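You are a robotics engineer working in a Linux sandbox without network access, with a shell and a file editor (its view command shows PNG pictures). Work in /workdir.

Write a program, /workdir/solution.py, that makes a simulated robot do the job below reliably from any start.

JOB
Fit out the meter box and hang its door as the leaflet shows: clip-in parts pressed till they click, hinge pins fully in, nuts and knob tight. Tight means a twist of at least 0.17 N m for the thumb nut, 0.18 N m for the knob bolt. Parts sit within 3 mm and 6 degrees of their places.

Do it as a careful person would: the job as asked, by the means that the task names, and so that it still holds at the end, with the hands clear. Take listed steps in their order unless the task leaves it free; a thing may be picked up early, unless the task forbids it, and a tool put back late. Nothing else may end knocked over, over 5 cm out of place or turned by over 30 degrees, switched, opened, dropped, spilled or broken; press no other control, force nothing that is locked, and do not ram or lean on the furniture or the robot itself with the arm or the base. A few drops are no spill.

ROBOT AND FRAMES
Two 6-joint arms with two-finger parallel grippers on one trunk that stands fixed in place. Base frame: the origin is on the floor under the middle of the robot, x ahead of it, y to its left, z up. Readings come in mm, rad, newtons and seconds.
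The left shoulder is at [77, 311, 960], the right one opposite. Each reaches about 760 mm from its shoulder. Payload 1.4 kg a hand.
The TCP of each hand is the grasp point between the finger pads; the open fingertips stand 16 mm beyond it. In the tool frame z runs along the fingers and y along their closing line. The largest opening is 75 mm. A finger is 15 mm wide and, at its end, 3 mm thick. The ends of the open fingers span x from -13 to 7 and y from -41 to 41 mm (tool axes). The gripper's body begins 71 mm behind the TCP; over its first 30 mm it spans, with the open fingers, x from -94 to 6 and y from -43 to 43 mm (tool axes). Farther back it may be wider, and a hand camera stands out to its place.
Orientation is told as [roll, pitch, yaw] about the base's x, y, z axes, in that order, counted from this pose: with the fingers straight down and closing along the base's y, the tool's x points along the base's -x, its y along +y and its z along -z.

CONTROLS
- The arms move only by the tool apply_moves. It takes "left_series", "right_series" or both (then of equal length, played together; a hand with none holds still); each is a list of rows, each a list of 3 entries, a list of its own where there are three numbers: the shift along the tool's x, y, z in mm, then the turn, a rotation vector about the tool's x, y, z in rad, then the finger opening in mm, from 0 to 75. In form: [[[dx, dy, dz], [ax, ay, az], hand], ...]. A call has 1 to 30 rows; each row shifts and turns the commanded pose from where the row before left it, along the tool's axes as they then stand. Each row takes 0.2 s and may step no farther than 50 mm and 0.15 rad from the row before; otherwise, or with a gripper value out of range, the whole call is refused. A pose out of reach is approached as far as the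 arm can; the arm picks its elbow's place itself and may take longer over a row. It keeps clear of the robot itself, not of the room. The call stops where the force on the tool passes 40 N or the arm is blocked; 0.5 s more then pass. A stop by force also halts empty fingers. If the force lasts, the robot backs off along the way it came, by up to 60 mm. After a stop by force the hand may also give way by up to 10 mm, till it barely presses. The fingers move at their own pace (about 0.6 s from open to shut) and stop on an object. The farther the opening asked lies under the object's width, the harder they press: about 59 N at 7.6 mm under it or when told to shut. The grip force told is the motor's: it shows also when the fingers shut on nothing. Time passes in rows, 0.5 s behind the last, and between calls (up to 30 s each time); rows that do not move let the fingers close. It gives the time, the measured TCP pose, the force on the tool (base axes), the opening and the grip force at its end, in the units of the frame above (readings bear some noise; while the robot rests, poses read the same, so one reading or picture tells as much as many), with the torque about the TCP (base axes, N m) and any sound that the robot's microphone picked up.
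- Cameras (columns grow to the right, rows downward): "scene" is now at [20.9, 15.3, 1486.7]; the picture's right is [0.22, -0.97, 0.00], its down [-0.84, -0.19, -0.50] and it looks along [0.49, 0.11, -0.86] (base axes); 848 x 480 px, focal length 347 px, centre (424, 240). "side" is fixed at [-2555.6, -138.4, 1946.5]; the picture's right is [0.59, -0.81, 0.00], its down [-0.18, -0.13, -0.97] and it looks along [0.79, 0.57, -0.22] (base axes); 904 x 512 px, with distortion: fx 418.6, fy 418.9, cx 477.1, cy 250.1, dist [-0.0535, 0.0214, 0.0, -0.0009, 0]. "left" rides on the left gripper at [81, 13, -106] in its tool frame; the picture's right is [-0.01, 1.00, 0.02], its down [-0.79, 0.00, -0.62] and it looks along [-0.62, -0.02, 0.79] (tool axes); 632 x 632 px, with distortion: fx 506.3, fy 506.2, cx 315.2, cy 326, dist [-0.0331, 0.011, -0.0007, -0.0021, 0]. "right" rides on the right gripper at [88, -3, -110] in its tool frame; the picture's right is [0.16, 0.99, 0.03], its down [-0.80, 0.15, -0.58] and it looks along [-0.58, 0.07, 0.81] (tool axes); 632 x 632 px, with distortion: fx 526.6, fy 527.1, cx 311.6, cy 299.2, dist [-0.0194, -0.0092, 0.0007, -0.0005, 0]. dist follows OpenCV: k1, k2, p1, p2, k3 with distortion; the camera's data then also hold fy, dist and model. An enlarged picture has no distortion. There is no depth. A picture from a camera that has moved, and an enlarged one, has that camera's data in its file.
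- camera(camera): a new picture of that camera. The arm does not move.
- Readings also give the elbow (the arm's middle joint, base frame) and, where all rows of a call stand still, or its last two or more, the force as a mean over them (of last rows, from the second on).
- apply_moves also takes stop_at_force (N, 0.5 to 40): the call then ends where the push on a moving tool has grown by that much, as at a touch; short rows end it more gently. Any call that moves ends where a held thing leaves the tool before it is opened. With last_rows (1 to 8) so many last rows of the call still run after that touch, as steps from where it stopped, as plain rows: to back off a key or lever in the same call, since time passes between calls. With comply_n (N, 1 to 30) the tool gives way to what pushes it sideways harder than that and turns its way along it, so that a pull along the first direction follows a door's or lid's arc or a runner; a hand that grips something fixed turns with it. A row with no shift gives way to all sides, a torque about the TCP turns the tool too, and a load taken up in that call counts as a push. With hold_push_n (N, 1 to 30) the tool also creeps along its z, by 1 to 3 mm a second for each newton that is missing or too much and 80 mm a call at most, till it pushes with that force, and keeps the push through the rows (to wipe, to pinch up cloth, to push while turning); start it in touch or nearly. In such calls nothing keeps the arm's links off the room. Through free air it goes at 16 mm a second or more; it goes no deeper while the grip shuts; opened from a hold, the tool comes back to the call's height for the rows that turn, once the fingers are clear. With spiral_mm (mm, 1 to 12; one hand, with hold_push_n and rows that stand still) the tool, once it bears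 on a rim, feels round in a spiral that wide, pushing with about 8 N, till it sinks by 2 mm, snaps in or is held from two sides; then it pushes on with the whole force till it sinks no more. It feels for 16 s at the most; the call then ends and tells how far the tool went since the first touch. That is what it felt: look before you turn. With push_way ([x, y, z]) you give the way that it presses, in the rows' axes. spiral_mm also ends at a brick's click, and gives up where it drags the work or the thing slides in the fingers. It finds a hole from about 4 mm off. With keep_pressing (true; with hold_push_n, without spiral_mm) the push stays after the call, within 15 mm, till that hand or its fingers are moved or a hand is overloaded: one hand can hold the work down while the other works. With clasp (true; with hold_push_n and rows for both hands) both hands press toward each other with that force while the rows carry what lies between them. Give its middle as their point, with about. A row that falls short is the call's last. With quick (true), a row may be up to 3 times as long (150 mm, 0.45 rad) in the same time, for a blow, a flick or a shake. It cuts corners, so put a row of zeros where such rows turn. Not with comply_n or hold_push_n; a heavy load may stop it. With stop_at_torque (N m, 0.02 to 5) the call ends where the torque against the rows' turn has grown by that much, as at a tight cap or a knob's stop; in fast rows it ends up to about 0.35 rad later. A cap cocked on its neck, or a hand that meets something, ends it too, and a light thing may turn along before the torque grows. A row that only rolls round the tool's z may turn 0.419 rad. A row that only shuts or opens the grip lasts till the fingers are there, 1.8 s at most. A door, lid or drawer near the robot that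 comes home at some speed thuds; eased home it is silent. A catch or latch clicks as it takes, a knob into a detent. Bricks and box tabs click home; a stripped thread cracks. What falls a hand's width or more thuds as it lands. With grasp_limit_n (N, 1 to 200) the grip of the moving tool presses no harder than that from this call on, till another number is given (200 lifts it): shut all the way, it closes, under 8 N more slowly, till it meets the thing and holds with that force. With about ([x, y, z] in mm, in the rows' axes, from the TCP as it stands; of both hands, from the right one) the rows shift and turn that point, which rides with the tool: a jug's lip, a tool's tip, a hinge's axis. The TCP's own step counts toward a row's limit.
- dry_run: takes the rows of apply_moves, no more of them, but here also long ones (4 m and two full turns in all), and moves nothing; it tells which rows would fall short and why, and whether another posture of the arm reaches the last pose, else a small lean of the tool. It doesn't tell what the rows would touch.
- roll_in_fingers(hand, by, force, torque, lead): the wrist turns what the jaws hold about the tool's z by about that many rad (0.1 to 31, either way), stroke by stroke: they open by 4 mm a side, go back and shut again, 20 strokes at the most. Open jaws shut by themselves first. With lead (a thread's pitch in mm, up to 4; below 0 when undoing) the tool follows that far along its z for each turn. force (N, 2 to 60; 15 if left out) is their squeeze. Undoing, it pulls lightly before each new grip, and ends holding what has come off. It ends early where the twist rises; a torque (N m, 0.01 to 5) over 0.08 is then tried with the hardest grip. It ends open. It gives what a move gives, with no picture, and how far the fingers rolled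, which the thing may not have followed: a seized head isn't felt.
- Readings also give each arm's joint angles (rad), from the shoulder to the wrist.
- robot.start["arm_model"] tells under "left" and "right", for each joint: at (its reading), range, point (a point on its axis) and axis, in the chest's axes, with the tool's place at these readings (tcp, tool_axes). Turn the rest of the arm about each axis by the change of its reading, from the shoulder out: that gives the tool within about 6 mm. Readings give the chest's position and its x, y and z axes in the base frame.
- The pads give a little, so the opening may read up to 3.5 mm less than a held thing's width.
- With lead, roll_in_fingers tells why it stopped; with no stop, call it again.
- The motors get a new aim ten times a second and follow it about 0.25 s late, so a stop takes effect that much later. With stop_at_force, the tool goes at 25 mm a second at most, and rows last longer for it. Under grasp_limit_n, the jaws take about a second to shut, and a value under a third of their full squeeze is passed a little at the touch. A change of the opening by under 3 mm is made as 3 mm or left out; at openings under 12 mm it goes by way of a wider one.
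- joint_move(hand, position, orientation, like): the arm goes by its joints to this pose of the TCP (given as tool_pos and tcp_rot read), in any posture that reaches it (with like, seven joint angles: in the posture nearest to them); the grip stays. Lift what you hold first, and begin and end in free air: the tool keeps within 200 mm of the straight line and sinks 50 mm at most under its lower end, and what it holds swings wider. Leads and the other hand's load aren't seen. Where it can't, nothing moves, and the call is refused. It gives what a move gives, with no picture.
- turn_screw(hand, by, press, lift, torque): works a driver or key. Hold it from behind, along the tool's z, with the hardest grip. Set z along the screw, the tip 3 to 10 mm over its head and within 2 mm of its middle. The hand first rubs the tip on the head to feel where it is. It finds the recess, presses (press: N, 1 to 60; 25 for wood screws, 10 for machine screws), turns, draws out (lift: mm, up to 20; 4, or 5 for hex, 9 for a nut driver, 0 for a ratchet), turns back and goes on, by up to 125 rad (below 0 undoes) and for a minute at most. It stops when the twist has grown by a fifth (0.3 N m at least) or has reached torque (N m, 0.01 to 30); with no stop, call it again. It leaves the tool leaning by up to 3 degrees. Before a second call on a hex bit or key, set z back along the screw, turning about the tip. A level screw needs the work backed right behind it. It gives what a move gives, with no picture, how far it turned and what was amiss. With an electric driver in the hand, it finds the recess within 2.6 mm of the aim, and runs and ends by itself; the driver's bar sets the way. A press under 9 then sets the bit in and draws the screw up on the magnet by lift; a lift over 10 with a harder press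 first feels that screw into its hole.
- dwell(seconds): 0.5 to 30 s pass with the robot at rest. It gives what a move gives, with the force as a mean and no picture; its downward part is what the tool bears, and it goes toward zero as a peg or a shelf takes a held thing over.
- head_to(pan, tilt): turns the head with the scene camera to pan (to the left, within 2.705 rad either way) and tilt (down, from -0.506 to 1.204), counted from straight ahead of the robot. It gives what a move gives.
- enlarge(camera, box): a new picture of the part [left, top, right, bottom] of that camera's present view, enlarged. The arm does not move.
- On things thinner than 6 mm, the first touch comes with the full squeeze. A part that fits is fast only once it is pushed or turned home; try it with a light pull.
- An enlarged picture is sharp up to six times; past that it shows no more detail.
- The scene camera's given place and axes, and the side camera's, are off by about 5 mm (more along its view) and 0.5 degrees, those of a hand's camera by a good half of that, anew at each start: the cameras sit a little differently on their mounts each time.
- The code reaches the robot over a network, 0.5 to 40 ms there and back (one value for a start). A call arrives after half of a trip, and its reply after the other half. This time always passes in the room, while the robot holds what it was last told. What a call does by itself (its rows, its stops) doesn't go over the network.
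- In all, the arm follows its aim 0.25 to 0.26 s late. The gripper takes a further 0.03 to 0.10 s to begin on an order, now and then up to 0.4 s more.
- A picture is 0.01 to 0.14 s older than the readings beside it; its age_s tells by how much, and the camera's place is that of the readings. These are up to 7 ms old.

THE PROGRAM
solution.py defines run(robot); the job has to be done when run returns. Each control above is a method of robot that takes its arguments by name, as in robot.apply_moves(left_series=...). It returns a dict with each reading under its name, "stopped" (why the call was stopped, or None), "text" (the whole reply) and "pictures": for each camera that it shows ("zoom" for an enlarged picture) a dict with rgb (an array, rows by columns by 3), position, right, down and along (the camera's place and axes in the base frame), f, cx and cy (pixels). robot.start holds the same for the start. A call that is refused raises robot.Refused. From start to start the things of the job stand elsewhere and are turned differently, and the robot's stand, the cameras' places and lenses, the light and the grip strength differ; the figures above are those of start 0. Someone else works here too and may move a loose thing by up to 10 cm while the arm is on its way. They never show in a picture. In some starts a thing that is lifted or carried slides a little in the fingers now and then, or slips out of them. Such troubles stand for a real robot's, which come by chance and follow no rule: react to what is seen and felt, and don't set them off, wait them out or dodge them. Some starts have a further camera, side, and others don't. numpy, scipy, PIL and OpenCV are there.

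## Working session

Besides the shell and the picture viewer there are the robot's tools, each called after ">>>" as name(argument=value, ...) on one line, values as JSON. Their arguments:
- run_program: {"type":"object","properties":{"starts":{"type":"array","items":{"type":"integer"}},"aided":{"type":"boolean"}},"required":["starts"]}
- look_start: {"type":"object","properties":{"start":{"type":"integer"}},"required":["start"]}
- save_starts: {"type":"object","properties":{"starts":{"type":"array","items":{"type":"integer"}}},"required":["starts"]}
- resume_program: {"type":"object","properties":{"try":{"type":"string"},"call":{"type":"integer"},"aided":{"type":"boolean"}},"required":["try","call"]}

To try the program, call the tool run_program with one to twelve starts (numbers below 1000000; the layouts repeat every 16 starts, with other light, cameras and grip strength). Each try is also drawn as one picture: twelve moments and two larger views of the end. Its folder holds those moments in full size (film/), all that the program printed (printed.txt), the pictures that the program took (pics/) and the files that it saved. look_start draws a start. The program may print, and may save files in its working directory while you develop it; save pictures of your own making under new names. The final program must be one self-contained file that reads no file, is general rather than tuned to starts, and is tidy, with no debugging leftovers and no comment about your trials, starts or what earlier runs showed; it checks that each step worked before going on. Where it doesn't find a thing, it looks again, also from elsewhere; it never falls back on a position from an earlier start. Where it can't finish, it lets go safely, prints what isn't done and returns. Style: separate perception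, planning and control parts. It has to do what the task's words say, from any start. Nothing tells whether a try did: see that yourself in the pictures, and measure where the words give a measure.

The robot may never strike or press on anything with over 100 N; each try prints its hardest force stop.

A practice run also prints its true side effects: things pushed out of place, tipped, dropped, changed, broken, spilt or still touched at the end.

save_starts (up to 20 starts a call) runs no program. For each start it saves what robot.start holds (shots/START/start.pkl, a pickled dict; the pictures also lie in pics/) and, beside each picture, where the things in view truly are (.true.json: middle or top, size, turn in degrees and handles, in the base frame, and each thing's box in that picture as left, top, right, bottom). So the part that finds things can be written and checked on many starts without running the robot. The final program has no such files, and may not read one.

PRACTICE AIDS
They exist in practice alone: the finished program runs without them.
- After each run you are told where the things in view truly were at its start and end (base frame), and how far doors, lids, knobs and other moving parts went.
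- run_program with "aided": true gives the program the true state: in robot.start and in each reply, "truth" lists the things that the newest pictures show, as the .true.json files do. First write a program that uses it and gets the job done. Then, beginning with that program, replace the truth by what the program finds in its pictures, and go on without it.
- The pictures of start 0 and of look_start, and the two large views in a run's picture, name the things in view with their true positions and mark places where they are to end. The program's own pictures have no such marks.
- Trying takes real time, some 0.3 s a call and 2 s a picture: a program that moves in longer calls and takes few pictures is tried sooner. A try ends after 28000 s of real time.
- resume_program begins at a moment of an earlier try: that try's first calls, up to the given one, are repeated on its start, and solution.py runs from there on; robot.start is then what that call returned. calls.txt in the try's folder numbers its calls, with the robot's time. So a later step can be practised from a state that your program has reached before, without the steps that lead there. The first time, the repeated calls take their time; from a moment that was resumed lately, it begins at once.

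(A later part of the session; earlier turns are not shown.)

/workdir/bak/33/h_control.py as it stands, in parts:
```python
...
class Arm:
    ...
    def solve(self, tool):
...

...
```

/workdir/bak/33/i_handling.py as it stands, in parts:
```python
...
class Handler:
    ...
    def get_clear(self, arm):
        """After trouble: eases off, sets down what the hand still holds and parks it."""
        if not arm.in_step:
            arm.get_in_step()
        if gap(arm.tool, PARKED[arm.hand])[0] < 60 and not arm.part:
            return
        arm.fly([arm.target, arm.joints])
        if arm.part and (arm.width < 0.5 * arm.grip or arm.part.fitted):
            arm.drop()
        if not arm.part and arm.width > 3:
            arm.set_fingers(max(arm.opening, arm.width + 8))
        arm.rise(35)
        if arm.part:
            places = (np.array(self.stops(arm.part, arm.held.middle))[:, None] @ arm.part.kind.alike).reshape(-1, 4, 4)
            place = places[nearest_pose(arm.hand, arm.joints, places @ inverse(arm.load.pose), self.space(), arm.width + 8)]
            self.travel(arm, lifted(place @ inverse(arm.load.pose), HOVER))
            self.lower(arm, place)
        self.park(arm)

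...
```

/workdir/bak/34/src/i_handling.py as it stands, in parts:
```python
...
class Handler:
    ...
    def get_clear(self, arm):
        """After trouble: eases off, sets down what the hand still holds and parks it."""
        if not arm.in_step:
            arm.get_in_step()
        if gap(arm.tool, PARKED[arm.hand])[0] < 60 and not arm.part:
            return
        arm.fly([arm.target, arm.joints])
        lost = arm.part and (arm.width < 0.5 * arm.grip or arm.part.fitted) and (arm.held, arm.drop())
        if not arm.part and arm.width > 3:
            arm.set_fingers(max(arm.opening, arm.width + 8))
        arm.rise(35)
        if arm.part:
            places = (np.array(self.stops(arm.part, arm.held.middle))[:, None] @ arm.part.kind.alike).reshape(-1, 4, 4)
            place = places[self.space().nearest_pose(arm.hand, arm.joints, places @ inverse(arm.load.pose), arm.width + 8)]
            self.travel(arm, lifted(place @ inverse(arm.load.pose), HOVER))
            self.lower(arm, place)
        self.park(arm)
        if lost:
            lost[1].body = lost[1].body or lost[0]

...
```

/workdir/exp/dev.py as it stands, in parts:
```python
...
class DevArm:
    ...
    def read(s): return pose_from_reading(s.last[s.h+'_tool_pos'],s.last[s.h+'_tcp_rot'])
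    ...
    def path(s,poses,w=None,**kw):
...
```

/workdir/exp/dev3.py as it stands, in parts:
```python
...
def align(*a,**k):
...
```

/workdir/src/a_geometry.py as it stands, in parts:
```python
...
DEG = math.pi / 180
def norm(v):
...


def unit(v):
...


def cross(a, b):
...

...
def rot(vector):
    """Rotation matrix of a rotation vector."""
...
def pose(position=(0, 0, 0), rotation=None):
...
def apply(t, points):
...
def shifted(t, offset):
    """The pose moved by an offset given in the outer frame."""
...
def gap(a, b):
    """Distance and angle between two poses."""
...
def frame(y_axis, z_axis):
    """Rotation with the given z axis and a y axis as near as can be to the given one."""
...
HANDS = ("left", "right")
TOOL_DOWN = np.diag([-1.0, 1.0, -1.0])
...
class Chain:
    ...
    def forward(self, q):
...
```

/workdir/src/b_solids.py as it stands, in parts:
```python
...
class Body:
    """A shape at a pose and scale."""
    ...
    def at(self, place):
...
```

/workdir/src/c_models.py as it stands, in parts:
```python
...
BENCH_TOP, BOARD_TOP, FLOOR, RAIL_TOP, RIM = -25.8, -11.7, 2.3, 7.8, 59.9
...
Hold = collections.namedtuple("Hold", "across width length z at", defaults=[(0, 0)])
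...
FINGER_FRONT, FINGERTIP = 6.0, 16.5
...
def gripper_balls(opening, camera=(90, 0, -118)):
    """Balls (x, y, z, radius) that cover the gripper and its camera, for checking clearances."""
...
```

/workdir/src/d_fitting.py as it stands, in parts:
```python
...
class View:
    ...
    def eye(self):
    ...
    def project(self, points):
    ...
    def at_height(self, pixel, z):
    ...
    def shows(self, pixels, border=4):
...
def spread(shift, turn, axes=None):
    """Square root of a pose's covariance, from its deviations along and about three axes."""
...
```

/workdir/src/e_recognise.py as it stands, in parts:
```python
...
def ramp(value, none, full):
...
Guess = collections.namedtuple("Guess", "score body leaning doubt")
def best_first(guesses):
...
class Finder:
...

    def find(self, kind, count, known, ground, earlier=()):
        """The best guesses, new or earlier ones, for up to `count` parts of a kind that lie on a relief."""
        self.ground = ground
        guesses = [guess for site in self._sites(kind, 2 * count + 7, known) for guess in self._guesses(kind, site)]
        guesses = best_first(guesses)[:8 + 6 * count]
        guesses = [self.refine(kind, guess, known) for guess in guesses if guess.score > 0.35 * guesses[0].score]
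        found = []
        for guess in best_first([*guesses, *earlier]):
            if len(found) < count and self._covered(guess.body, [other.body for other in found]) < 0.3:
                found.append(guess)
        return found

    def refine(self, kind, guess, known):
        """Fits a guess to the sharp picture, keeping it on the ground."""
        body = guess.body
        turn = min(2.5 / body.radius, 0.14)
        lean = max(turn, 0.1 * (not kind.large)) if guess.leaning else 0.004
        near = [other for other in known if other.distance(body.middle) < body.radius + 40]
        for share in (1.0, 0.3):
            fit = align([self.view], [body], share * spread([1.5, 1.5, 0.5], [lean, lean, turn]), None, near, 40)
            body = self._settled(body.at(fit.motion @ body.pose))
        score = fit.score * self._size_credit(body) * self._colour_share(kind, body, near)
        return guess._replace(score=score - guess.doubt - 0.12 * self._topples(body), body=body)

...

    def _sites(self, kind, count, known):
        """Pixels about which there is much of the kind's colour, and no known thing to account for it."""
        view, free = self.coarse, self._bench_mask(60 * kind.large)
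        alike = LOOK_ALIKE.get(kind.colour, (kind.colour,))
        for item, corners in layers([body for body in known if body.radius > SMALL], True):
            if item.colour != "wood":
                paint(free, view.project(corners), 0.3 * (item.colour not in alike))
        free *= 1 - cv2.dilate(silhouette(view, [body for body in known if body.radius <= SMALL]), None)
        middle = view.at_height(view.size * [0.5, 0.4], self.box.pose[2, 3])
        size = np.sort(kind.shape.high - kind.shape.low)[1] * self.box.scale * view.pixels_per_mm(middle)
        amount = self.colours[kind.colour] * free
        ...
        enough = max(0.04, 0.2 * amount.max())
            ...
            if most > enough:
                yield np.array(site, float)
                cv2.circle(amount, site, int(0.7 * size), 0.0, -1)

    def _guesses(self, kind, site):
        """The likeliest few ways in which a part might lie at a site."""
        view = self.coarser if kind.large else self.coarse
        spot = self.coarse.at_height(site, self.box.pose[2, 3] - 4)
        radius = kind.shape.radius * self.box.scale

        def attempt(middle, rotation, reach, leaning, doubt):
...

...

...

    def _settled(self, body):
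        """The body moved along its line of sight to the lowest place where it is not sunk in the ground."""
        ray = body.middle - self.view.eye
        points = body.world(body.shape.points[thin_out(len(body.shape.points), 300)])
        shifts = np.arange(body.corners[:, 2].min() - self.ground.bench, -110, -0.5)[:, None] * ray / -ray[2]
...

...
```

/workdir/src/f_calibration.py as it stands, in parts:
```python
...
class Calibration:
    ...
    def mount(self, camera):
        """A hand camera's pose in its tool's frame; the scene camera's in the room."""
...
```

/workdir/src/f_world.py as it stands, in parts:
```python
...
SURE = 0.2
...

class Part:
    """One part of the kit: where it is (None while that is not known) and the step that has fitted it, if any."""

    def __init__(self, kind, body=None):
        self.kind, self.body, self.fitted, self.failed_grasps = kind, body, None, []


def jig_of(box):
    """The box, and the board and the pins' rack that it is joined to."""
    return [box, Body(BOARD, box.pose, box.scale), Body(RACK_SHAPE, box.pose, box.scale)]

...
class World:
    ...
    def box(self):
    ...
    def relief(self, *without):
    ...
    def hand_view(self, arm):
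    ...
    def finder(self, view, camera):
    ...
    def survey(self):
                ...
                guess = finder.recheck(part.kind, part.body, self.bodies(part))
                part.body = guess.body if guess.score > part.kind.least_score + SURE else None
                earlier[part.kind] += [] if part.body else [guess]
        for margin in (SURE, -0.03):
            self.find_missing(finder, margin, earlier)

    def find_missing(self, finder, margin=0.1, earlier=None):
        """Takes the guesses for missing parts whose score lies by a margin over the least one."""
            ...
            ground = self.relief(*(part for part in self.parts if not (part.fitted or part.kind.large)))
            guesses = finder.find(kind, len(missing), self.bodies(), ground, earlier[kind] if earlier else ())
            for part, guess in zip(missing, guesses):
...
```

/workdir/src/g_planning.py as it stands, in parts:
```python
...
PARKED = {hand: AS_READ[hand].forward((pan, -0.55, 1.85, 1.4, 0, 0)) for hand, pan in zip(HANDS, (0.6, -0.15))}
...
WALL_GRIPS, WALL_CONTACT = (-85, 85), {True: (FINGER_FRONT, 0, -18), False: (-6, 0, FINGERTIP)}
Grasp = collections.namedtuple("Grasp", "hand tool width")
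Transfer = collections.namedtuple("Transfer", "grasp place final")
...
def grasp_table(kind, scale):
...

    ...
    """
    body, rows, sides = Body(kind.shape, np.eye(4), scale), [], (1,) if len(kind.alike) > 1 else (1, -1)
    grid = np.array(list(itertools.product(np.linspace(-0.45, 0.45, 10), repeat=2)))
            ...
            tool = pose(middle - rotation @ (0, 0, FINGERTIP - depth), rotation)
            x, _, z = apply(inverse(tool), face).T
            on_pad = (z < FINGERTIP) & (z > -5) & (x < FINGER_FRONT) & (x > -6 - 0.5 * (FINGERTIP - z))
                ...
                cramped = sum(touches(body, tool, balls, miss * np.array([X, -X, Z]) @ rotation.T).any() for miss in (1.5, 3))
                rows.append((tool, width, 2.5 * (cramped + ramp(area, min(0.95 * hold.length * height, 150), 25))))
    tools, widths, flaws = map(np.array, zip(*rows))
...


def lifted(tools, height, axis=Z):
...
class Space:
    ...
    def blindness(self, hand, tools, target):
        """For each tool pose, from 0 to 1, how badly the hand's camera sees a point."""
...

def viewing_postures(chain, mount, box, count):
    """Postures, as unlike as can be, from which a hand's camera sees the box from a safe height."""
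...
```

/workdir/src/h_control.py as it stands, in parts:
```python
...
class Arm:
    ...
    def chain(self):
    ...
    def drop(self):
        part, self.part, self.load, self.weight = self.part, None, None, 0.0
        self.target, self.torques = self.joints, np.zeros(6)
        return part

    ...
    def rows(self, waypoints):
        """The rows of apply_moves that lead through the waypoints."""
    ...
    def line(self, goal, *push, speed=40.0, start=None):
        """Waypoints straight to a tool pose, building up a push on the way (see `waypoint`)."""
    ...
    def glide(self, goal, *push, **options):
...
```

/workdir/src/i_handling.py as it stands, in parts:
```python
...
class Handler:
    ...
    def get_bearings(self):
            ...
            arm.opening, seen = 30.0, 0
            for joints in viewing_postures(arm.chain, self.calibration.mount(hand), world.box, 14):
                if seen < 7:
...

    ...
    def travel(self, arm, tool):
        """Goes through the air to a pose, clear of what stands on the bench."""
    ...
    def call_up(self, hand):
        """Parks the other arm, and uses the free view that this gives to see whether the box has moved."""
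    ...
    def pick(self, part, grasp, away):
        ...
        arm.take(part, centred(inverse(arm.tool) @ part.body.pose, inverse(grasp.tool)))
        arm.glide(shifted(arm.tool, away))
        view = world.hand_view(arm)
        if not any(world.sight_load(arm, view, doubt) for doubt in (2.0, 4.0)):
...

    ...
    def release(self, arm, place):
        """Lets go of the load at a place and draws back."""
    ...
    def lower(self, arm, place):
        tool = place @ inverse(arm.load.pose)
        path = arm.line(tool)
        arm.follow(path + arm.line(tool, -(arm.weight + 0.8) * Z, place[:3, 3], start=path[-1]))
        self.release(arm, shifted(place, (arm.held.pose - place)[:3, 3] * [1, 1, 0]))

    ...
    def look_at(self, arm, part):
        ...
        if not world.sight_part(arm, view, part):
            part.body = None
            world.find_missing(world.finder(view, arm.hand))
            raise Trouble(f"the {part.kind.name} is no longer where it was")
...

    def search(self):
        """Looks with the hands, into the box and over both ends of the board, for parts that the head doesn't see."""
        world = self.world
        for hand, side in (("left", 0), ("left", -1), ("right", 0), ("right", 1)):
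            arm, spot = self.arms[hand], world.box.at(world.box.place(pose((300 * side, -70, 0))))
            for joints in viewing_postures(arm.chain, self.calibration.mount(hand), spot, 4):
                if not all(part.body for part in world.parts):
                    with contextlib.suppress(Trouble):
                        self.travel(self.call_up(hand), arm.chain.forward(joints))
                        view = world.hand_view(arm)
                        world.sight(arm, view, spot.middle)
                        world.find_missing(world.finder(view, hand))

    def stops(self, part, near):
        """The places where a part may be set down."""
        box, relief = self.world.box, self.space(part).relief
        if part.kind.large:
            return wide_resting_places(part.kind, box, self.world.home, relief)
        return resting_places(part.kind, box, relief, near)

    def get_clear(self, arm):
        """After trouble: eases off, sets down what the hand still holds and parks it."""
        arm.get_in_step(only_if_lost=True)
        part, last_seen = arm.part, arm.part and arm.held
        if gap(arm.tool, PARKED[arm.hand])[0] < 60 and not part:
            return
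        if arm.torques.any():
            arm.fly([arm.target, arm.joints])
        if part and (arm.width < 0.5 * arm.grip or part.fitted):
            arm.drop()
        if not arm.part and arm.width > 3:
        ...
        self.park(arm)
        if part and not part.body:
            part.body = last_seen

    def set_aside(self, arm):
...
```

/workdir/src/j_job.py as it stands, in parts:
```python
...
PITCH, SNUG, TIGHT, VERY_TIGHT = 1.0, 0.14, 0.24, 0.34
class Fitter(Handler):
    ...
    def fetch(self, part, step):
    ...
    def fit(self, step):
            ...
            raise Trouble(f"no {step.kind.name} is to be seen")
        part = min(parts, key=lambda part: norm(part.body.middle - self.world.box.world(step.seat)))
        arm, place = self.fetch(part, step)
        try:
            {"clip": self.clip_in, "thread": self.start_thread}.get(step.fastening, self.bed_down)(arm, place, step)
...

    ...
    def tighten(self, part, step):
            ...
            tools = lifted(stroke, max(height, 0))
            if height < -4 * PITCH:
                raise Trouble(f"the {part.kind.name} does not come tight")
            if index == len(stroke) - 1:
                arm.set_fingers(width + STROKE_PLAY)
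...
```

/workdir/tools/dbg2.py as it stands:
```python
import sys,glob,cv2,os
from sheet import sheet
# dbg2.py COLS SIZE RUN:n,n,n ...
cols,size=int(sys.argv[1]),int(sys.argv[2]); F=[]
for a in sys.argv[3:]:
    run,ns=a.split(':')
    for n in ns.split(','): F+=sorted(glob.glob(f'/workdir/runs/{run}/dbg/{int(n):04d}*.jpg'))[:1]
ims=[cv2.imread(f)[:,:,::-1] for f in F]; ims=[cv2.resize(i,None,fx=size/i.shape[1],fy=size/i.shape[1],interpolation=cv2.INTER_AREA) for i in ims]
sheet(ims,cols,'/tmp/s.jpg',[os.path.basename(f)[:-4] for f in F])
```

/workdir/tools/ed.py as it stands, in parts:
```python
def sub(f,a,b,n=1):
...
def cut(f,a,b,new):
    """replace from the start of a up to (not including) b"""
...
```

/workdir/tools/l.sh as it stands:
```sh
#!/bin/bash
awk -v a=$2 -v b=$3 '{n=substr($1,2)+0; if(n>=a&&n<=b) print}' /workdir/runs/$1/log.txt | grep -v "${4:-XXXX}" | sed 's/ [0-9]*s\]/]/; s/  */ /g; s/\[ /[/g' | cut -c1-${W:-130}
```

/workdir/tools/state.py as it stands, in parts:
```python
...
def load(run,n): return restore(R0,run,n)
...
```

View /tmp/s.jpg

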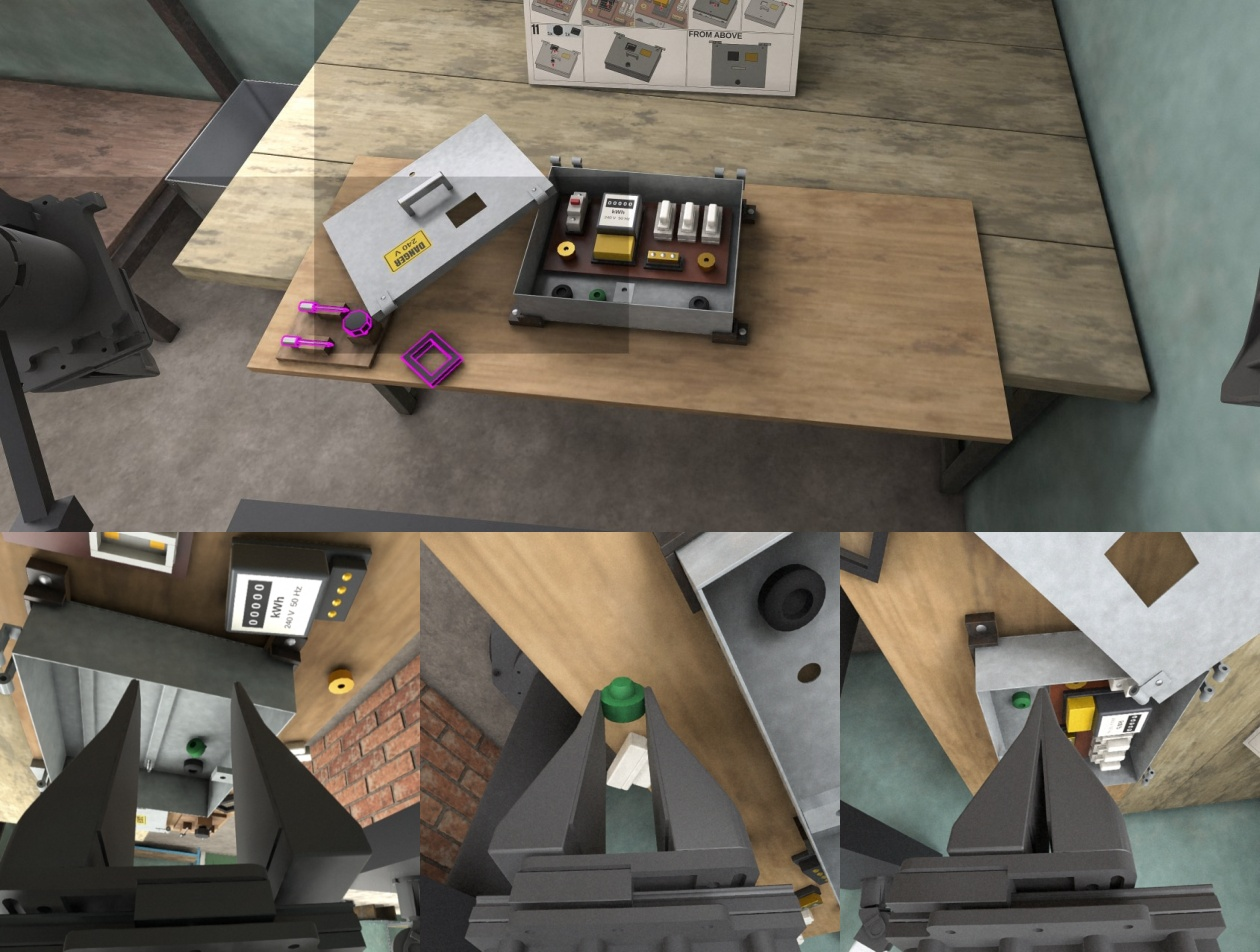

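```bash
cd /workdir/tools && ./l.sh 039_start18 955 972 "load\|jig" | cut -c1-110; echo; ./l.sh 039_start22 44 54 "jig" | cut -c1-110;  ./l.sh 039_start22 78 100 "jig\|sight" | cut -c1-110; sed -n 14,128p ../src/c_models.py; python3 dbg2.py 4 320 039_start18:971 039_start22:52,89,91
```

```text
[955] sight 0.62 n98 [-1.5 -3.1 -3.2] [-0.1 0.1 -0.2]
[955] part electric meter 0.73 n462 [-0.7 -1.7 -1.2] [0.1 0.1 -0.1]
[961] home [-3.2 -2.4 -0.7]
[962] sight 0.64 n85 [-0.4 -2.6 2.1] [-0.3 -0.1 -0.1]
[962] part electric meter 0.68 n363 [-0.5 -1.6 0.4] [2. -0.3 -0.2]
[965] home [0.4 1. -1. ]
[966] sight 0.65 n82 [1.6 -1.5 -0.7] [-0.2 -0.2 0.1]
[966] part electric meter 0.76 n383 [1.7 2.6 0.3] [-1.8 0.4 0.3]
[970] home [1.3 -1.2 -0.1]
[971] sight 0.63 n78 [-0.9 -1.3 -0.3] [-0.1 0.1 -0.1]
[971] part electric meter 0.67 n367 [-1.3 -2.1 -0. ] [1.9 -0.1 -0.4]
[971] TROUBLE the fingers don't get round the electric meter
[971] run:2618 run:2537 persist:2340 carry_out:2380 fit:2400 fetch:2392 bring:2233 pick:2107 straddle:2128 

[45] find case door [(0.62, array([682., 332., 780.]))]
[45] find fuse board [(0.6, array([772., -344., 769.]))]
[45] find electric meter [(0.55, array([510., -187., 777.]))]
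[45] find sight window [(0.51, array([496., 153., 766.]))]
[45] find main switch [(0.65, array([615., -346., 769.]))]
[45] find terminal cover [(0.7, array([541., -296., 768.]))]
[45] find fuse carrier [(0.68, array([479., -245., 767.])), (0.62, array([471., -322., 767.])), (0.51, array([
[45] find neutral link [(0.52, array([526., -362., 769.]))]
[45] find cable grommet [(0.71, array([541., 208., 768.])), (0.66, array([449., 63., 755.]))]
[45] find earth grommet [(0.72, array([490., 214., 768.]))]
[45] find thumb nut [(0.6, array([545., -417., 755.])), (0.26, array([455., -135., 757.]))]
[45] find thumb nut [(0.34, array([458., -135., 758.]))]
[45] survey missing []
[45] CHECKPOINT bearings 73s real 19s cpu
[47] sight 0.58 n45 [-0.9 -5.4 -0.4] [-0.6 0.1 0. ]
[47] part fuse carrier 0.58 n210 [-0.7 0.5 0.4] [-0.1 0.3 0.8]
[47] part fuse carrier 0.61 n197 [1.1 -1. -1.2] [-0.6 1. -2.3]
[47] part neutral link 0.35 n189 [0.6 0. 0.6] [1.2 1.2 -1.6]
[51] home [1.3 0.7 -0.4]
[52] sight 0.67 n42 [0.2 -0.1 -0.4] [-0.1 -0. 0.1]
[52] part fuse carrier 0.63 n210 [0. 0.2 -0. ] [0. -0.2 -0.1]
[53] TROUBLE the fingers shut to 37.4 mm on the 27.8 mm of the fuse carrier
[53] <module>:75 run:2618 run:2535 draw_near:2365 persist:2340 secure:2377 put_on_board:2255 bring:2233 pick:2
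[80] load 0.66 n101 [-0.1 0. -0. ] [0.4 0.7 -0.1] w 27.0
[80] off [2.6 0.7 25.6] [-0.6 0.2 0.1] lean 37
[85] part fuse carrier 0.68 n210 [-3.1 1. -0.1] [0. -0. -0.2]
[89] part fuse carrier 0.67 n132 [-0.3 -0.7 0.3] [-1. 1.6 3.6]
[89] part neutral link 0.52 n61 [1.3 0.8 0. ] [-1.3 0.2 -2. ]
[89] NO ROOM fuse carrier
[91] part fuse carrier 0.54 n136 [0.3 0.1 -0.2] [-0.1 3. 1.8]
[91] part neutral link 0.70 n76 [3.1 1.2 -0. ] [-0.3 0.4 -1.4]
[91] NO ROOM fuse carrier
[93] part fuse carrier 0.49 n126 [2.2 -0.6 0.2] [0. -1.1 -4.9]
[93] part neutral link 0.75 n78 [5. 2.2 -0.3] [0.1 0. 0.2]
[93] NO ROOM fuse carrier
[95] part fuse carrier 0.57 n208 [0.4 1. 0. ] [0.1 0.5 4.2]
[95] part neutral link 0.70 n80 [-0.5 -0.7 0.3] [-0.1 -0.5 0.3]
[99] home [0.8 -1. 0.9]
[100] part fuse carrier 0.60 n214 [-0.6 -0.2 -0.9] [-0.6 -5. -5.1]
PINS_IN_RACK = [pose(RACK + (30.5, y, 21.8), rot(-Y * math.pi / 2)) for y in (-24, 24)]
KNOB_IN_RACK = pose(RACK + (59.0, 0.0, 12.2), rot(Z * math.pi / 8))
FUSE_BASES, BASE_FLOOR = ((30.8, 25.5), (62.8, 25.5), (94.8, 25.5)), 10.7
SWITCH_FRAME, METER_FRAME, LINK_FRAME = (-89.1, 26.5), (-29.05, 2.4), (36.75, -37.55)
CUT_OUT, DOOR_TOP = (-29.0, 45.9), 13.55


def box_items():
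    items = fence((0, 0), (260.8, 200.8), 1.6, (FLOOR, RIM), "steel") + [block(264, 204, (0, FLOOR), "steel")]
    items += [block(228.3, (y - 6.6, y + 6.6), (FLOOR, RAIL_TOP), "steel", weight=0.5) for y in (-10.1, 67.5)]
    items += [drum(2.9, (RAIL_TOP, 22.0), "steel", at, 12) for at in STUDS]
    items += [Mark(circle(8.3, FLOOR, at), "hole") for at in CABLE_HOLES]
    items += [Mark(circle(5.8, FLOOR, EARTH_HOLE), "hole"), Mark(circle(3.1, RIM + 0.2, KNOB_HOLE, 12), "hole"),
              block(22.2, (-100.4, -73.0), (53.0, RIM + 0.2), "steel")]
    for side, ends in itertools.product((-1, 1), ((92.0, 104.0), (122.0, HINGE_END))):
        items.append(drum(5.25, sorted(side * np.array(ends)), "steel", (-HINGE_Z, HINGE_Y), 16).moved(ALONG_X))
    return items


def board_items():
    items = [block(BOARD_X, BOARD_Y, (BENCH_TOP, BOARD_TOP), "wood")]
    for side in (-1, 1):
        for x, y in (((107, 151), (-108, -102)), ((132, 151), (-102, -81)), ((132, 151), (82, 110))):
            items.append(block(side * np.array(x), y, (BOARD_TOP, 7), "iron", weight=0))
    return items


def rack_items():
    items = [block((-42.8, 76.6), 83.5, (0, 7.7), "wood"), block((45, 73), 28, (7.7, 26.2), "wood")]
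    for y in (-24, 24):
        items += [block((-9, 23), (y - 9, y + 9), (7.7, 19.8), "wood"),
                  block((-9, 23), (y - 9, y - 2.4), (19.8, 24), "wood"),
                  block((-9, 23), (y + 2.4, y + 9), (19.8, 24), "wood"),
                  block((-28, -16.7), (y - 2.7, y + 2.7), (7.7, 16.3), "wood")]
    return [item.moved(pose(RACK)) for item in items]


def fuse_board_items():
    items = [block(240, 123, (0, 4.1), "brown", bevel=0.5)]
    items += [Mark(circle(3.55, 4.1, (x, -37.5), 12), "hole") for x, _ in STUDS]
    for at, size in ((SWITCH_FRAME, (18.7, 54.9)), (METER_FRAME, (52.7, 92.7)), (LINK_FRAME, (44.7, 16.8))):
        items += fence(at, size, 3.0, (4.1, 9.1), "black")
    for at in FUSE_BASES:
        items += fence(at, (14.55, 42.5), 4.85, (BASE_FLOOR, 19.0), "white")
        items.append(block(24.25, 52.2, (4.1, BASE_FLOOR), "white").moved(pose((*at, 0))))
    return items


def door_items():
    x, y = CUT_OUT
    items = [block(271.3, 211.3, (0, DOOR_TOP), "steel"), block(68, (-17, -7), (33, 41.5), "steel", bevel=1.5),
             Mark(rectangle((x - 23.75, x + 23.75), (y - 18.75, y + 18.75), DOOR_TOP), "hole"),
             Mark(rectangle((31.7, 88.6), (27.3, 64.4), DOOR_TOP), "yellow"),
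             Mark(circle(4.25, DOOR_TOP, KNOB_HOLE, 12), "hole")]
    for side in (-1, 1):
        strap = sorted((side * 105.2, side * 120.7))
        items += [block((side * 26, side * 34), (-17, -7), (DOOR_TOP, 33), "steel", bevel=1.0),
                  block(strap, (85.3, 107.5), (DOOR_TOP, DOOR_TOP + 1.6), "steel"),
                  drum(5.25, strap, "steel", (-13.0, HINGE_Y), 16).moved(ALONG_X)]
    return items


def meter_items():
    return [block(51.8, 92, (0, 7.9), "black", bevel=0.8), block(51.5, (-14.9, 46), (7.9, 34.3), "black", bevel=2.0),
            block(42.9, (-42.9, -20), (7.9, 18.2), "black", bevel=0.7),
            Mark(rectangle(44.5, (-14.3, 42.0), 34.3), "white"), Mark(rectangle(37.2, (19.8, 34.65), 34.3), "ink"),
            *(Mark(circle(3.0, 18.2, (x, -31.3), 12), "brass") for x in (-15, -5, 5, 15))]


def grommet_items(radius, colour):
    spigot, recess = radius - 5.0, radius - 6.5
    return [drum((spigot - 1.3, spigot), (0, 1.6), colour, weight=0.6), drum(spigot, (1.6, 5.5), colour, weight=0.6),
            drum(radius, (5.5, 14.0), colour), drum((radius, recess), (14.0, 17.0), colour, weight=0.6),
            Mark(circle(recess, 17.0), "hole", weight=0)]


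def nut_items():
    return [drum(7.0, (0, 6.0), "brass"), drum(11.6, (6.0, 16.0), "brass", sides=12),
            Mark(circle(3.1, 16.0), "hole"), Mark(circle(3.1, 0.0)[::-1], "hole")]


def carrier_items():
    return [block(14, 42, (0, 11.3), "white", bevel=0.6), block(14, 42, (11.3, 16.9), "ivory", bevel=1.5),
            block(11, 30, (16.9, 31), "white", bevel=2.6)]


def link_items():
    return [block(44, 15.8, (0, 8.2), "black", bevel=1.0), block(39.8, 11.2, (8.2, 19.1), "brass", bevel=0.5),
            *(Mark(circle(3.25, 19.1, (x, 0), 12), "screw") for x in (-13, 0, 13))]


def switch_items():
    return [block(17.9, 54, (0, 23.9), "white", bevel=0.7), block(17.9, 28, (23.9, 33.1), "white", bevel=0.7),
            block(12, 5.8, (33.1, 39), "red", bevel=1.0)]


def pin_items():
    return [drum((0.4, 2.0), (0, 4.5), "steel", sides=12), drum(2.0, (4.5, 43.5), "steel", sides=12),
            drum(5.5, (43.5, 61.0), "steel")]


def window_items():
    return [*fence((0, 0), (40, 30), 3.4, (0, 4.0), "black"), *fence((0, 0), (40, 30), 8.0, (4.0, 12.7), "black")]


def knob_items():
    return [drum(15.0, (20.0, 32.0), "grey", sides=8, smooth=False, bevel=0.5), drum(8.0, (14.0, 20.0), "grey"),
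            drum(2.8, (3.0, 14.0), "steel", sides=12), drum((1.2, 2.8), (0, 3.0), "steel", sides=12)]


BOX, BOARD, RACK_SHAPE = Shape(box_items(), 3.0), Shape(board_items(), 8.0), Shape(rack_items())
UP, DOWN, ON_X, ON_Y = [np.eye(3)], [rot(X * math.pi)], [rot(Y * math.pi / 2)], [rot(X * math.pi / 2)]


def bench_relief(home, bodies):
```

View /tmp/s.jpg

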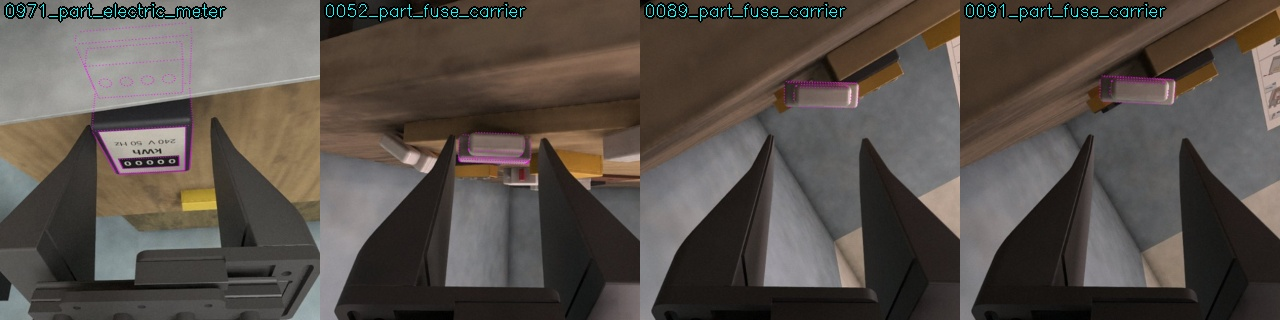

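```bash
cd /workdir && sed -n 128,207p src/c_models.py; grep -n "class Relief" -A48 src/b_solids.py
```

```text
def bench_relief(home, bodies):
    """The relief of some bodies on the bench; `home` is the box as it first stood there."""
    void = home.world(rectangle(3000, (BENCH_FRONT - 800, BENCH_FRONT - 45), BENCH_TOP))
    return Relief(void[0, 2], void, bodies)


class Kind:
    """A sort of part.

    `colour` tells it from the bench, `rests` are the ways it can lie, `folds` counts the turns about z that
    leave it alike, `holds` are the pairs of faces to take it by, `weight` is in newtons, and `leans` are the
    angles by which it may tilt at a step in the ground.
    """

    def __init__(self, name, items, colour, rests, folds, holds, weight=0.2, leans=(0.3, 0.6, 0.9)):
        self.name, self.colour, self.rests, self.holds = name, colour, rests, holds
        self.weight, self.leans = weight, leans
        self.round, self.large = folds >= 8, Shape(items, 0).radius > 100
        self.shape = Shape(items, 3.0 if self.large else 1.5)
        self.least_score = 0.3 if self.large else {"steel": 0.2, "grey": 0.23}.get(colour, 0.3)
        self.stands = rests[:2] if len(rests) > 1 and abs(rests[1][2, 2]) < 0.1 else rests[:1]
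        self.alike = np.array([pose(rotation=rot(Z * 2 * math.pi * k / folds)) for k in range(folds)])


Hold = collections.namedtuple("Hold", "across width length z at", defaults=[(0, 0)])

CABLE_GROMMET = Kind("cable grommet", grommet_items(13.0, "black"), "black", UP + ON_X + DOWN, 24,
                     [Hold(X, 25.7, 9, (5.5, 14))])
EARTH_GROMMET = Kind("earth grommet", grommet_items(10.6, "green"), "green", UP + ON_X + DOWN, 24,
                     [Hold(X, 21.0, 9, (5.5, 14))])
FUSE_BOARD = Kind("fuse board", fuse_board_items(), "brown", UP, 1,
                  [Hold(Y, 52.2, 24, (4.1, 19), FUSE_BASES[0]), Hold(X, 4.85, 36, (11, 19), (21.1, 23)),
                   Hold(X, 36.85, 36, (11, 19), (37.1, 23))], 2.0, (0.12,))
NUT = Kind("thumb nut", nut_items(), "brass", UP + ON_X + DOWN, 12, [Hold(X, 22.5, 9, (6, 16))])
CARRIER = Kind("fuse carrier", carrier_items(), "white", UP + ON_X + DOWN + ON_Y, 2,
               [Hold(X, 11, 27, (18, 30)), Hold(Y, 30, 9, (18, 30)), Hold(Y, 42, 13, (0, 16)), Hold(X, 14, 40, (0, 16))])
LINK = Kind("neutral link", link_items(), "brass", UP + ON_Y + DOWN, 2,
            [Hold(Y, 11.2, 39, (8.2, 19)), Hold(X, 39.8, 11, (8.2, 19))], 0.4)
SWITCH = Kind("main switch", switch_items(), "white", UP + ON_X + ON_Y, 2,
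              [Hold(X, 17.9, 28, (15, 33)), Hold(Y, 54, 17, (8, 23.9)), Hold(Y, 28, 17, (23.9, 33))], 0.5)
METER = Kind("electric meter", meter_items(), "black", UP + ON_X + [ON_X[0].T], 1,
             [Hold(X, 51.5, 44, (12, 33), (0, 7)), Hold(Y, 60.9, 44, (19, 33), (0, 15.5))], 1.5)
COVER = Kind("terminal cover", [block(48.6, 28.6, (0, 15.9), "yellow", bevel=0.6)], "yellow", UP + ON_Y, 2,
             [Hold(X, 48.6, 28, (2, 15.9)), Hold(Y, 28.6, 48, (2, 15.9))])
DOOR = Kind("case door", door_items(), "steel", UP, 1,
            [Hold(Y, 10, 50, (33, 41.5), (0, -12)), Hold(X, 68, 10, (20, 41), (0, -12))], 4.5, (0.12,))
PIN = Kind("hinge pin", pin_items(), "steel", ON_X, 24, [Hold(X, 10.9, 7, (43.5, 61))])
KNOB = Kind("knob bolt", knob_items(), "grey", DOWN + ON_X + UP + [rot(Y * 62 * DEG)], 8,
            [Hold(X, 29.0, 11, (20, 32))], leans=(-0.15, 0.4, 0.8))
WINDOW = Kind("sight window", window_items(), "black", UP + DOWN, 2,
              [Hold(X, 56, 45, (4, 12.7)), Hold(Y, 46, 55, (4, 12.7))])


# ======================================================================================
# The gripper, in the tool's frame.
# ======================================================================================

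FINGER_FRONT, FINGERTIP = 6.0, 16.5
FINGER_SECTIONS = (  # z, x of the back edge, then the inner and outer face's distance from the opening
    (15.0, -6.2, -0.2, 2.55), (-11.5, -29.8, 0.7, 7.3), (-37.0, -54.3, 2.75, 17.9),
    (-51.0, -94.0, 4.0, 23.0), (-65.0, -94.0, 4.0, 24.0))


def finger_rings(opening, side):
    return [rectangle((back, FINGER_FRONT), (side * (opening / 2 + inner), side * (opening / 2 + outer)), z)
            for z, back, inner, outer in FINGER_SECTIONS]


@functools.lru_cache(maxsize=64)
def gripper_shape(opening):
    """What the gripper hides from a camera, and the outline of its fingers."""
    items = [block((-88, 7), 120, (-85, -64), "dark", weight=0), drum(29, (-200, -85), "dark", (-44, 0), 8, weight=0)]
    for side in (-1, 1):
        rings = finger_rings(opening, side)
        items += [Piece(rings[k + 1], rings[k], "dark", weight=float(k < 2)) for k in range(4)]
    shape = Shape(items, 1.5)
    shape.smooth[:] = True
    return shape


235:class Relief:
236-    """The height of whatever is uppermost, on a millimetre grid over the bench; `void` is the gap in front of it."""
237-
238-    CORNER, SIZE = np.array([100, -800]), (900, 1700)
239-
240-    def __init__(self, bench, void, bodies):
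241-        self.bench = bench
242-        heights = np.zeros(self.SIZE, np.int16)
243-        paint(heights, (void[:, :2] - self.CORNER)[:, ::-1], -1000)
244-        for _, corners in layers(bodies):
245-            paint(heights, (corners[:, :2] - self.CORNER)[:, ::-1], round(10 * (corners[:, 2].max() - bench)))
246-        self._grown = {0: heights}
247-
248-    def grown(self, margin):
249-        """The heights with everything widened (or narrowed) by a whole number of millimetres."""
250-        if margin not in self._grown:
251-            nearest = max(m for m in self._grown if 0 <= m <= max(margin, 0))
252-            change, steps = cv2.dilate if margin > 0 else cv2.erode, abs(margin - nearest)
253-            square = round(0.41 * abs(margin)) - round(0.41 * nearest)
254-            cross = cv2.getStructuringElement(cv2.MORPH_CROSS, (3, 3))
255-            self._grown[margin] = change(change(self._grown[nearest], None, iterations=square), cross,
256-                                         iterations=steps - square)
257-        return self._grown[margin]
258-
259-    def cells(self, points):
260-        row = np.clip(points[..., 0] + (0.5 - self.CORNER[0]), 0, self.SIZE[0] - 1).astype(np.int32)
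261-        column = np.clip(points[..., 1] + (0.5 - self.CORNER[1]), 0, self.SIZE[1] - 1).astype(np.int32)
262-        return row * self.SIZE[1] + column
263-
264-    def height(self, points, margin=0):
265-        return self.bench + self.grown(margin).ravel()[self.cells(np.asarray(points))] / 10
```

```bash
cd /workdir/tools && export OMP_NUM_THREADS=1 && cat > /tmp/p1.py <<'EOF'
from ed import *
f='src/c_models.py'
sub(f,'''Hold = collections.namedtuple("Hold", "across width length z at", defaults=[(0, 0)])
''','''Hold = collections.namedtuple("Hold", "across up width length height middle")


def sides(across, width, length, z, at=(0, 0)):
    """A hold by two upright faces."""
    return Hold(across, Z, width, length, z[1] - z[0], np.array([*at, np.mean(z)]))


def ends(width, length, breadth):
    """A hold by top and bottom, for a part that lies on its side."""
    return Hold(Z, Y, width, length, breadth, width / 2 * Z)

''')
s=open('/workdir/'+f).read(); i=s.index('CABLE_GROMMET = Kind'); s=s[:i]+s[i:].replace('Hold(','sides('); open('/workdir/'+f,'w').write(s)
sub(f,'[sides(X, 25.7, 9, (5.5, 14))]','[sides(X, 25.7, 9, (5.5, 14)), ends(17, 11, 11)]')
sub(f,'[sides(X, 21.0, 9, (5.5, 14))]','[sides(X, 21.0, 9, (5.5, 14)), ends(17, 8, 8)]')
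sub(f,'[sides(X, 22.5, 9, (6, 16))]','[sides(X, 22.5, 9, (6, 16)), ends(16, 11, 11)]')
sub(f,'sides(Y, 42, 13, (0, 16)), sides(X, 14, 40, (0, 16))]','sides(Y, 42, 13, (0, 16)),\n                sides(X, 14, 40, (0, 16)), ends(31, 8, 25)]')
sub(f,'sides(X, 39.8, 11, (8.2, 19))]','sides(X, 39.8, 11, (8.2, 19)), ends(19.1, 39, 11)]')
sub(f,'2.0, (0.12,))','2.0, (0.12, 0.35))')
sub(f,'4.5, (0.12,))','4.5, (0.12, 0.3))')
f='src/g_planning.py'
cut(f,'''    body, rows, sides = Body''','''            x, _, z = apply''','''    body, rows, folds = Body(kind.shape, np.eye(4), scale), [], len(kind.alike)
    grid = np.array(list(itertools.product(np.linspace(-0.45, 0.45, 10), repeat=2)))
    for hold in kind.holds:
        along, height, width, middle = cross(hold.across, hold.up), hold.height, hold.width * scale, hold.middle * scale
        face = middle + grid @ np.array([along * min(hold.length, 30), hold.up * height]) * scale
        balls, angles = gripper_balls(round(width + 2)), np.arange(0, 360 / (folds if hold.across is Z else 1), 7.5) * DEG
        ways_round = (1,) if folds > 1 and hold.up is Z else (1, -1)
        for angle, way, depth in itertools.product(angles, ways_round, (0, 2, 4, 6.5, 10)):
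            rotation = frame(way * hold.across, math.sin(angle) * along - math.cos(angle) * hold.up)
            tool = pose(middle - rotation @ (0, 0, FINGERTIP - depth), rotation)
''')
sub(f,'''                rows.append((tool, width, 2.5 * (cramped + ramp(area, min(0.95 * hold.length * height, 150), 25))))''','''                scant = ramp(area, min(0.95 * hold.length * height, 150), 25)
                rows.append((tool, width, 2.5 * (cramped + scant) + 2 * (hold.across is Z)))''')
f='src/e_recognise.py'
cut(f,'''    def find(self, kind''','''        guesses = best_first(guesses)[:8''','''    def find(self, kind, count, known, ground, earlier=(), traces=()):
        """The best guesses, new or earlier ones, for up to `count` parts of a kind that lie on a relief.

        `traces` are bodies at the places where such parts were last known to be, from which they may have fallen.
        """
        self.ground = ground
        fallen = [self._settled(body, -Z) for body in traces]
        fallen = [body for body in fallen if self.view.shows(self.view.project(body.middle))]
        spots = [*(body.world(kind.shape.centroid) for body in fallen), *self._spots(kind, 2 * count + 7, known)]
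        guesses = [guess for spot in spots for guess in self._guesses(kind, spot)]
''')
cut(f,'''        guesses = [self.refine(kind, guess, known)''','''        found = []''','''        guesses = [guess for guess in guesses if guess.score > 0.35 * guesses[0].score]
        guesses = [self.refine(kind, guess, known) for guess in guesses + [Guess(0, body, True, 0.04) for body in fallen]]
''')
sub(f,'''        for share in (1.0, 0.3):
            fit = align([self.view]''','''        if kind.large and guess.leaning:
            for view, share in ((self.coarser, 1.0), (self.coarser, 0.6), (self.coarse, 0.25)):
                body = body.at(align([view], [body], share * spread(9, [0.12, 0.12, 0.07]), None, (), 200).motion @ body.pose)
        for share in (1.0, 0.3):
            fit = align([self.view]''')
sub(f,'body = self._settled(body.at(fit.motion @ body.pose))','body = self._settled(body.at(fit.motion @ body.pose), body.middle - self.view.eye)')
sub(f,'''    def _sites(self, kind, count, known):
        """Pixels about''','''    def _spots(self, kind, count, known):
        """Points just over the ground about''')
sub(f,'''                yield np.array(site, float)
''','''                ray = view.at_height(np.array(site, float), self.ground.bench + np.arange(110, 5, -2.0)[:, None])
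                yield ray[np.argmax(ray[:, 2] < np.maximum(self.ground.height(ray, -6), self.ground.bench) + 9)]
''')
sub(f,'''    def _guesses(self, kind, site):
        """The likeliest few ways in which a part might lie at a site."""
        view = self.coarser if kind.large else self.coarse
        spot = self.coarse.at_height(site, self.box.pose[2, 3] - 4)
        radius = kind.shape.radius * self.box.scale
''','''    def _guesses(self, kind, spot):
        """The likeliest few ways in which a part might lie at a spot."""
        view, radius = self.coarser if kind.large else self.coarse, kind.shape.radius * self.box.scale
''')
sub(f,'''    def _settled(self, body):
        """The body moved along its line of sight to the lowest place where it is not sunk in the ground."""
        ray = body.middle - self.view.eye
''','''    def _settled(self, body, ray):
        """The body moved along a ray to the lowest place where it is not sunk in the ground."""
''')
f='src/f_world.py'
sub(f,'''    """One part of the kit: where it is (None while that is not known) and the step that has fitted it, if any."""
''','''    """One part of the kit: where it is (None while that is not known) and the step that has fitted it, if any.

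    While it is missing, `trace` is where it was last known to be and `hunch` the best doubtful guess at it.
    """
''')
sub(f,'''= kind, body, None, []
''','''= kind, body, None, []
        self.trace = self.hunch = None

    def lose(self):
        self.body, self.trace, self.hunch = None, self.body, None
''')
sub(f,'''                part.body = guess.body if guess.score > part.kind.least_score + SURE else None
                earlier[part.kind] += [] if part.body else [guess]
''','''                part.body = guess.body
                if guess.score < part.kind.least_score + SURE:
                    part.lose()
                    earlier[part.kind].append(guess)
''')
cut(f,'''            guesses = finder.find(kind''',None,'''            traces = [part.trace for part in missing if part.trace]
            guesses = finder.find(kind, len(missing), self.bodies(), ground, earlier[kind] if earlier else (), traces)
            for part, guess in zip(missing, guesses):
                if guess.score > kind.least_score + margin:
                    part.body = guess.body
                elif guess.score > (part.hunch.score if part.hunch else 0.1):
                    part.hunch = guess
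''')
f='src/i_handling.py'
sub(f,'''            part.body = None
            world.find_missing''','''            part.lose()
            world.find_missing''')
sub(f,'''        if part and not part.body:
            part.body = last_seen
''','')
sub(f,'''        part, last_seen = arm.part, arm.part and arm.held
        if gap(arm.tool, PARKED[arm.hand])[0] < 60 and not part:''','''        if gap(arm.tool, PARKED[arm.hand])[0] < 60 and not arm.part:''')
sub(f,'''        if part and (arm.width < 0.5 * arm.grip or part.fitted):
''','''        if arm.part and (arm.width < 0.5 * arm.grip or arm.part.fitted):
''')
sub('src/h_control.py','''        part, self.part, self.load, self.weight = self.part, None, None, 0.0
''','''        self.part.trace, self.part.hunch = self.held, None
        part, self.part, self.load, self.weight = self.part, None, None, 0.0
''')
sub(f,'path = arm.line(tool)\n','path = arm.line(tool, speed=20)\n')
cut(f,'''    def search(self):''','''    def stops''','''    def search(self):
        """Looks with the hands for the parts that the head doesn't make out: where they may be, then all over."""
        world = self.world
        for part in world.parts:
            bodies = [body for body in (part.hunch and part.hunch.body, part.trace) if body]
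            for spots in ([body.middle for body in bodies], world.box.world(HIDING_PLACES)):
                for hand, spot in itertools.product(HANDS, spots):
                    if not part.body:
                        with contextlib.suppress(Trouble):
                            self.peer(hand, part, spot)

    def peer(self, hand, part, spot):
        """Looks at a spot from two sides, unless the part turns up sooner."""
        world, space = self.world, self.space()
        spot = np.append(spot[:2], max(space.relief.height(spot, -6), space.relief.bench) + 8)
        far = any(other.kind.large and not other.body for other in world.parts)
        tools = viewing_poses(self.calibration.mount(hand), world.box, spot, 340 if far else 230)
        for joints in unlike_postures(space.chains[hand], tools[space.blindness(hand, tools, spot) < 0.1], 2):
            if not part.body:
                arm = self.call_up(hand)
                arm.opening = 60.0
                self.travel(arm, arm.chain.forward(joints))
                view = world.hand_view(arm)
                world.sight(arm, view, spot)
                world.find_missing(world.finder(view, hand))

''')
sub(f,'''            for joints in viewing_postures(arm.chain, self.calibration.mount(hand), world.box, 14):''','''            tools = viewing_poses(self.calibration.mount(hand), world.box, world.box.world((0, 0, 20)), 335)
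            for joints in unlike_postures(arm.chain, tools, 14):''')
sub(f,'''        arm.glide(shifted(arm.tool, away))
''','''        tool = arm.tool
        arm.glide(shifted(tool, away))
        if (arm.tool - tool)[:3, 3] @ unit(away) < 0.3 * norm(away):
            arm.glide(tool)
            self.release(arm, tool @ arm.load.pose)
            raise Stuck(f"the {part.kind.name} does not come away")
''')
sub('src/f_world.py','''class Part:''','''class Stuck(Trouble):
    """A part could not be lifted."""


class Part:''')
f='src/g_planning.py'
cut(f,'def viewing_postures',None,'''def viewing_poses(mount, box, spot, distance):
    """Many tool poses from which a hand's camera looks at a spot from about a distance, and from a safe height."""
    random, tools = np.random.default_rng(0), []
    for _ in range(2500):
        rotation = rot(Z * random.uniform(-1.9, 1.9)) @ rot(np.append(random.uniform(-0.6, 0.6, 2), 0)) @ TOOL_DOWN
        sight = apply(mount, distance * random.uniform((-0.1, -0.1, 0.8), (0.1, 0.1, 1.2)) - 35 * Y)
        tools.append(pose(spot - rotation @ sight, rotation))
    return np.array([tool for tool in tools if tool[2, 3] > box.world((0, 0, RIM))[2] + 0.5 * distance - 85])


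def unlike_postures(chain, tools, count):
    """Of the tool poses that are well within reach, up to so many postures that are as unlike as can be."""
    joints, margins = chain.solve(tools.reshape(-1, 4, 4))
    joints, chosen = joints[margins > 0.22], []
    for _ in range(min(count, len(joints))):
        distances = np.linalg.norm((joints[:, None] - (chosen or [np.median(joints, 0)])) * [2, 2, 1, 1, 1, 0.5], axis=2)
        chosen.append(joints[distances.min(1).argmax() if chosen else distances.argmin()])
    return chosen
''')
sub(f,'''Grasp = collections''','''HIDING_PLACES = (-300, -70, 0), (-70, -70, 0), (-80, 125, 0), (80, 125, 0), (70, -70, 0), (300, -70, 0)
Grasp = collections''')
f='src/j_job.py'
sub(f,'''        part = min(parts, key=lambda part: norm(part.body.middle - self.world.box.world(step.seat)))
        arm, place = self.fetch(part, step)
''','''        seat = self.world.box.place(pose(step.seat, step.turn))
        part = min(parts, key=lambda part: gap(part.body.pose, seat)[0])
        try:
            arm, place = self.fetch(part, step)
        except Stuck:
            if step.fastening != "thread" or gap(part.body.pose, seat)[0] > step.rim:
                raise
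            part.fitted, part.body = step, part.body.at(lifted(seat, step.inside / 2))
            return part
''')
sub(f,'''            if height < -4 * PITCH:
''','''            if height < -4 * PITCH:
                part.fitted = None
''')
EOF
python3 -c "import sys; sys.path.insert(0,'.'); exec(open('/tmp/p1.py').read())"; cat d_find.py; grep -n "enlarge" ../runs/039_start19/calls.txt | awk '$1+0>1325&&$1+0<1352' | cut -d: -f1 | xargs
```

```text
from calib import *
import time
J=pickle.load(open('/workdir/data/jigs2.pkl','rb')); ims=[]; res={}
def crop(m,b,r=45):
    u=m.project(b.middle).astype(int); r=int(max(r,b.radius*2.2)); p=dict(m.p); x,y=max(u[0]-r,0),max(u[1]-r,0); p['rgb']=m.rgb[y:u[1]+r,x:u[0]+r]; p['cx']-=x; p['cy']-=y; v=V(p); v.pose=m.pose
    return cv2.resize(draw(v,[b],3),(190,190),interpolation=cv2.INTER_AREA)
O=['']
_f,_r=Finder.find,Finder.recheck
def find(s,kind,c,*a):
    g=_f(s,kind,c+1,*a); O[0]+=' '+kind.name.split()[-1][:2]+' '+' '.join(f'{x.score*100:.0f}' for x in g[:c])+(f'|{g[c].score*100:.0f}' if len(g)>c else '|-'); return g[:c]
def recheck(s,*a): g=_r(s,*a); O[0]+=f' r{g.score*100:.0f}'; return g
Finder.find,Finder.recheck=find,recheck
if __name__=='__main__':
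  for n in [int(a) for a in sys.argv[1:]] or range(16):
    L=pickle.load(open(f'/workdir/data/scene{n}.pkl','rb')); T,s,C=J[n]; m=V(stitch(L[1:])); m.pose=C; t0=time.time(); O[0]=f'{n:2d}'
    w=World.__new__(World); w.greys={}; w.calibration=Calibration({'scene':C}); w.calibration.box=Body(BOX,T,s); w.overview=m; w.scene_view=lambda p:m; w.take_stock()
    res[n]=[(p.kind.name,p.body.pose) for p in w.parts if p.body]; o=O[0]
    for p in w.parts:
        kind,b=p.kind,p.body
        if not b: o+=' MISSING '+kind.name; continue
        tr=[t for t in L[0]['truth'] if t['name']==kind.name]; tilt=math.acos(np.clip(b.pose[2,2],-1,1))/DEG; bad=kind is KNOB and gap(b.pose,w.box.place(KNOB_IN_RACK))[0]>1
        if tr and kind is not PIN:
            t=min(tr,key=lambda t:norm(t['centre']-b.middle)); e=norm(t['centre']-b.middle)-0.008*norm(b.middle-w.jig[2].middle)
            if e>3.5 or abs(tilt-t['tilt'])>6: o+=f'(!{kind.name[-5:]} {e:.0f} t{tilt:.0f}/{t["tilt"]:.0f})'; bad=True
        if bad: ims.append((crop(m,b),f'{n} {kind.name[-5:]} {tilt:.0f}'))
    print(o,f'{time.time()-t0:.0f}s',flush=True)
  ims=ims[:50]; ims and sheet([i[0] for i in ims],8,'/tmp/s.jpg',[i[1] for i in ims])
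  if len(res)==16: pickle.dump(res,open('/workdir/data/found.pkl','wb'))
1332 1333 1334 1335 1336 1337 1338 1339 1340 1341 1342 1343 1344 1345 1346 1347 1348 1349
```

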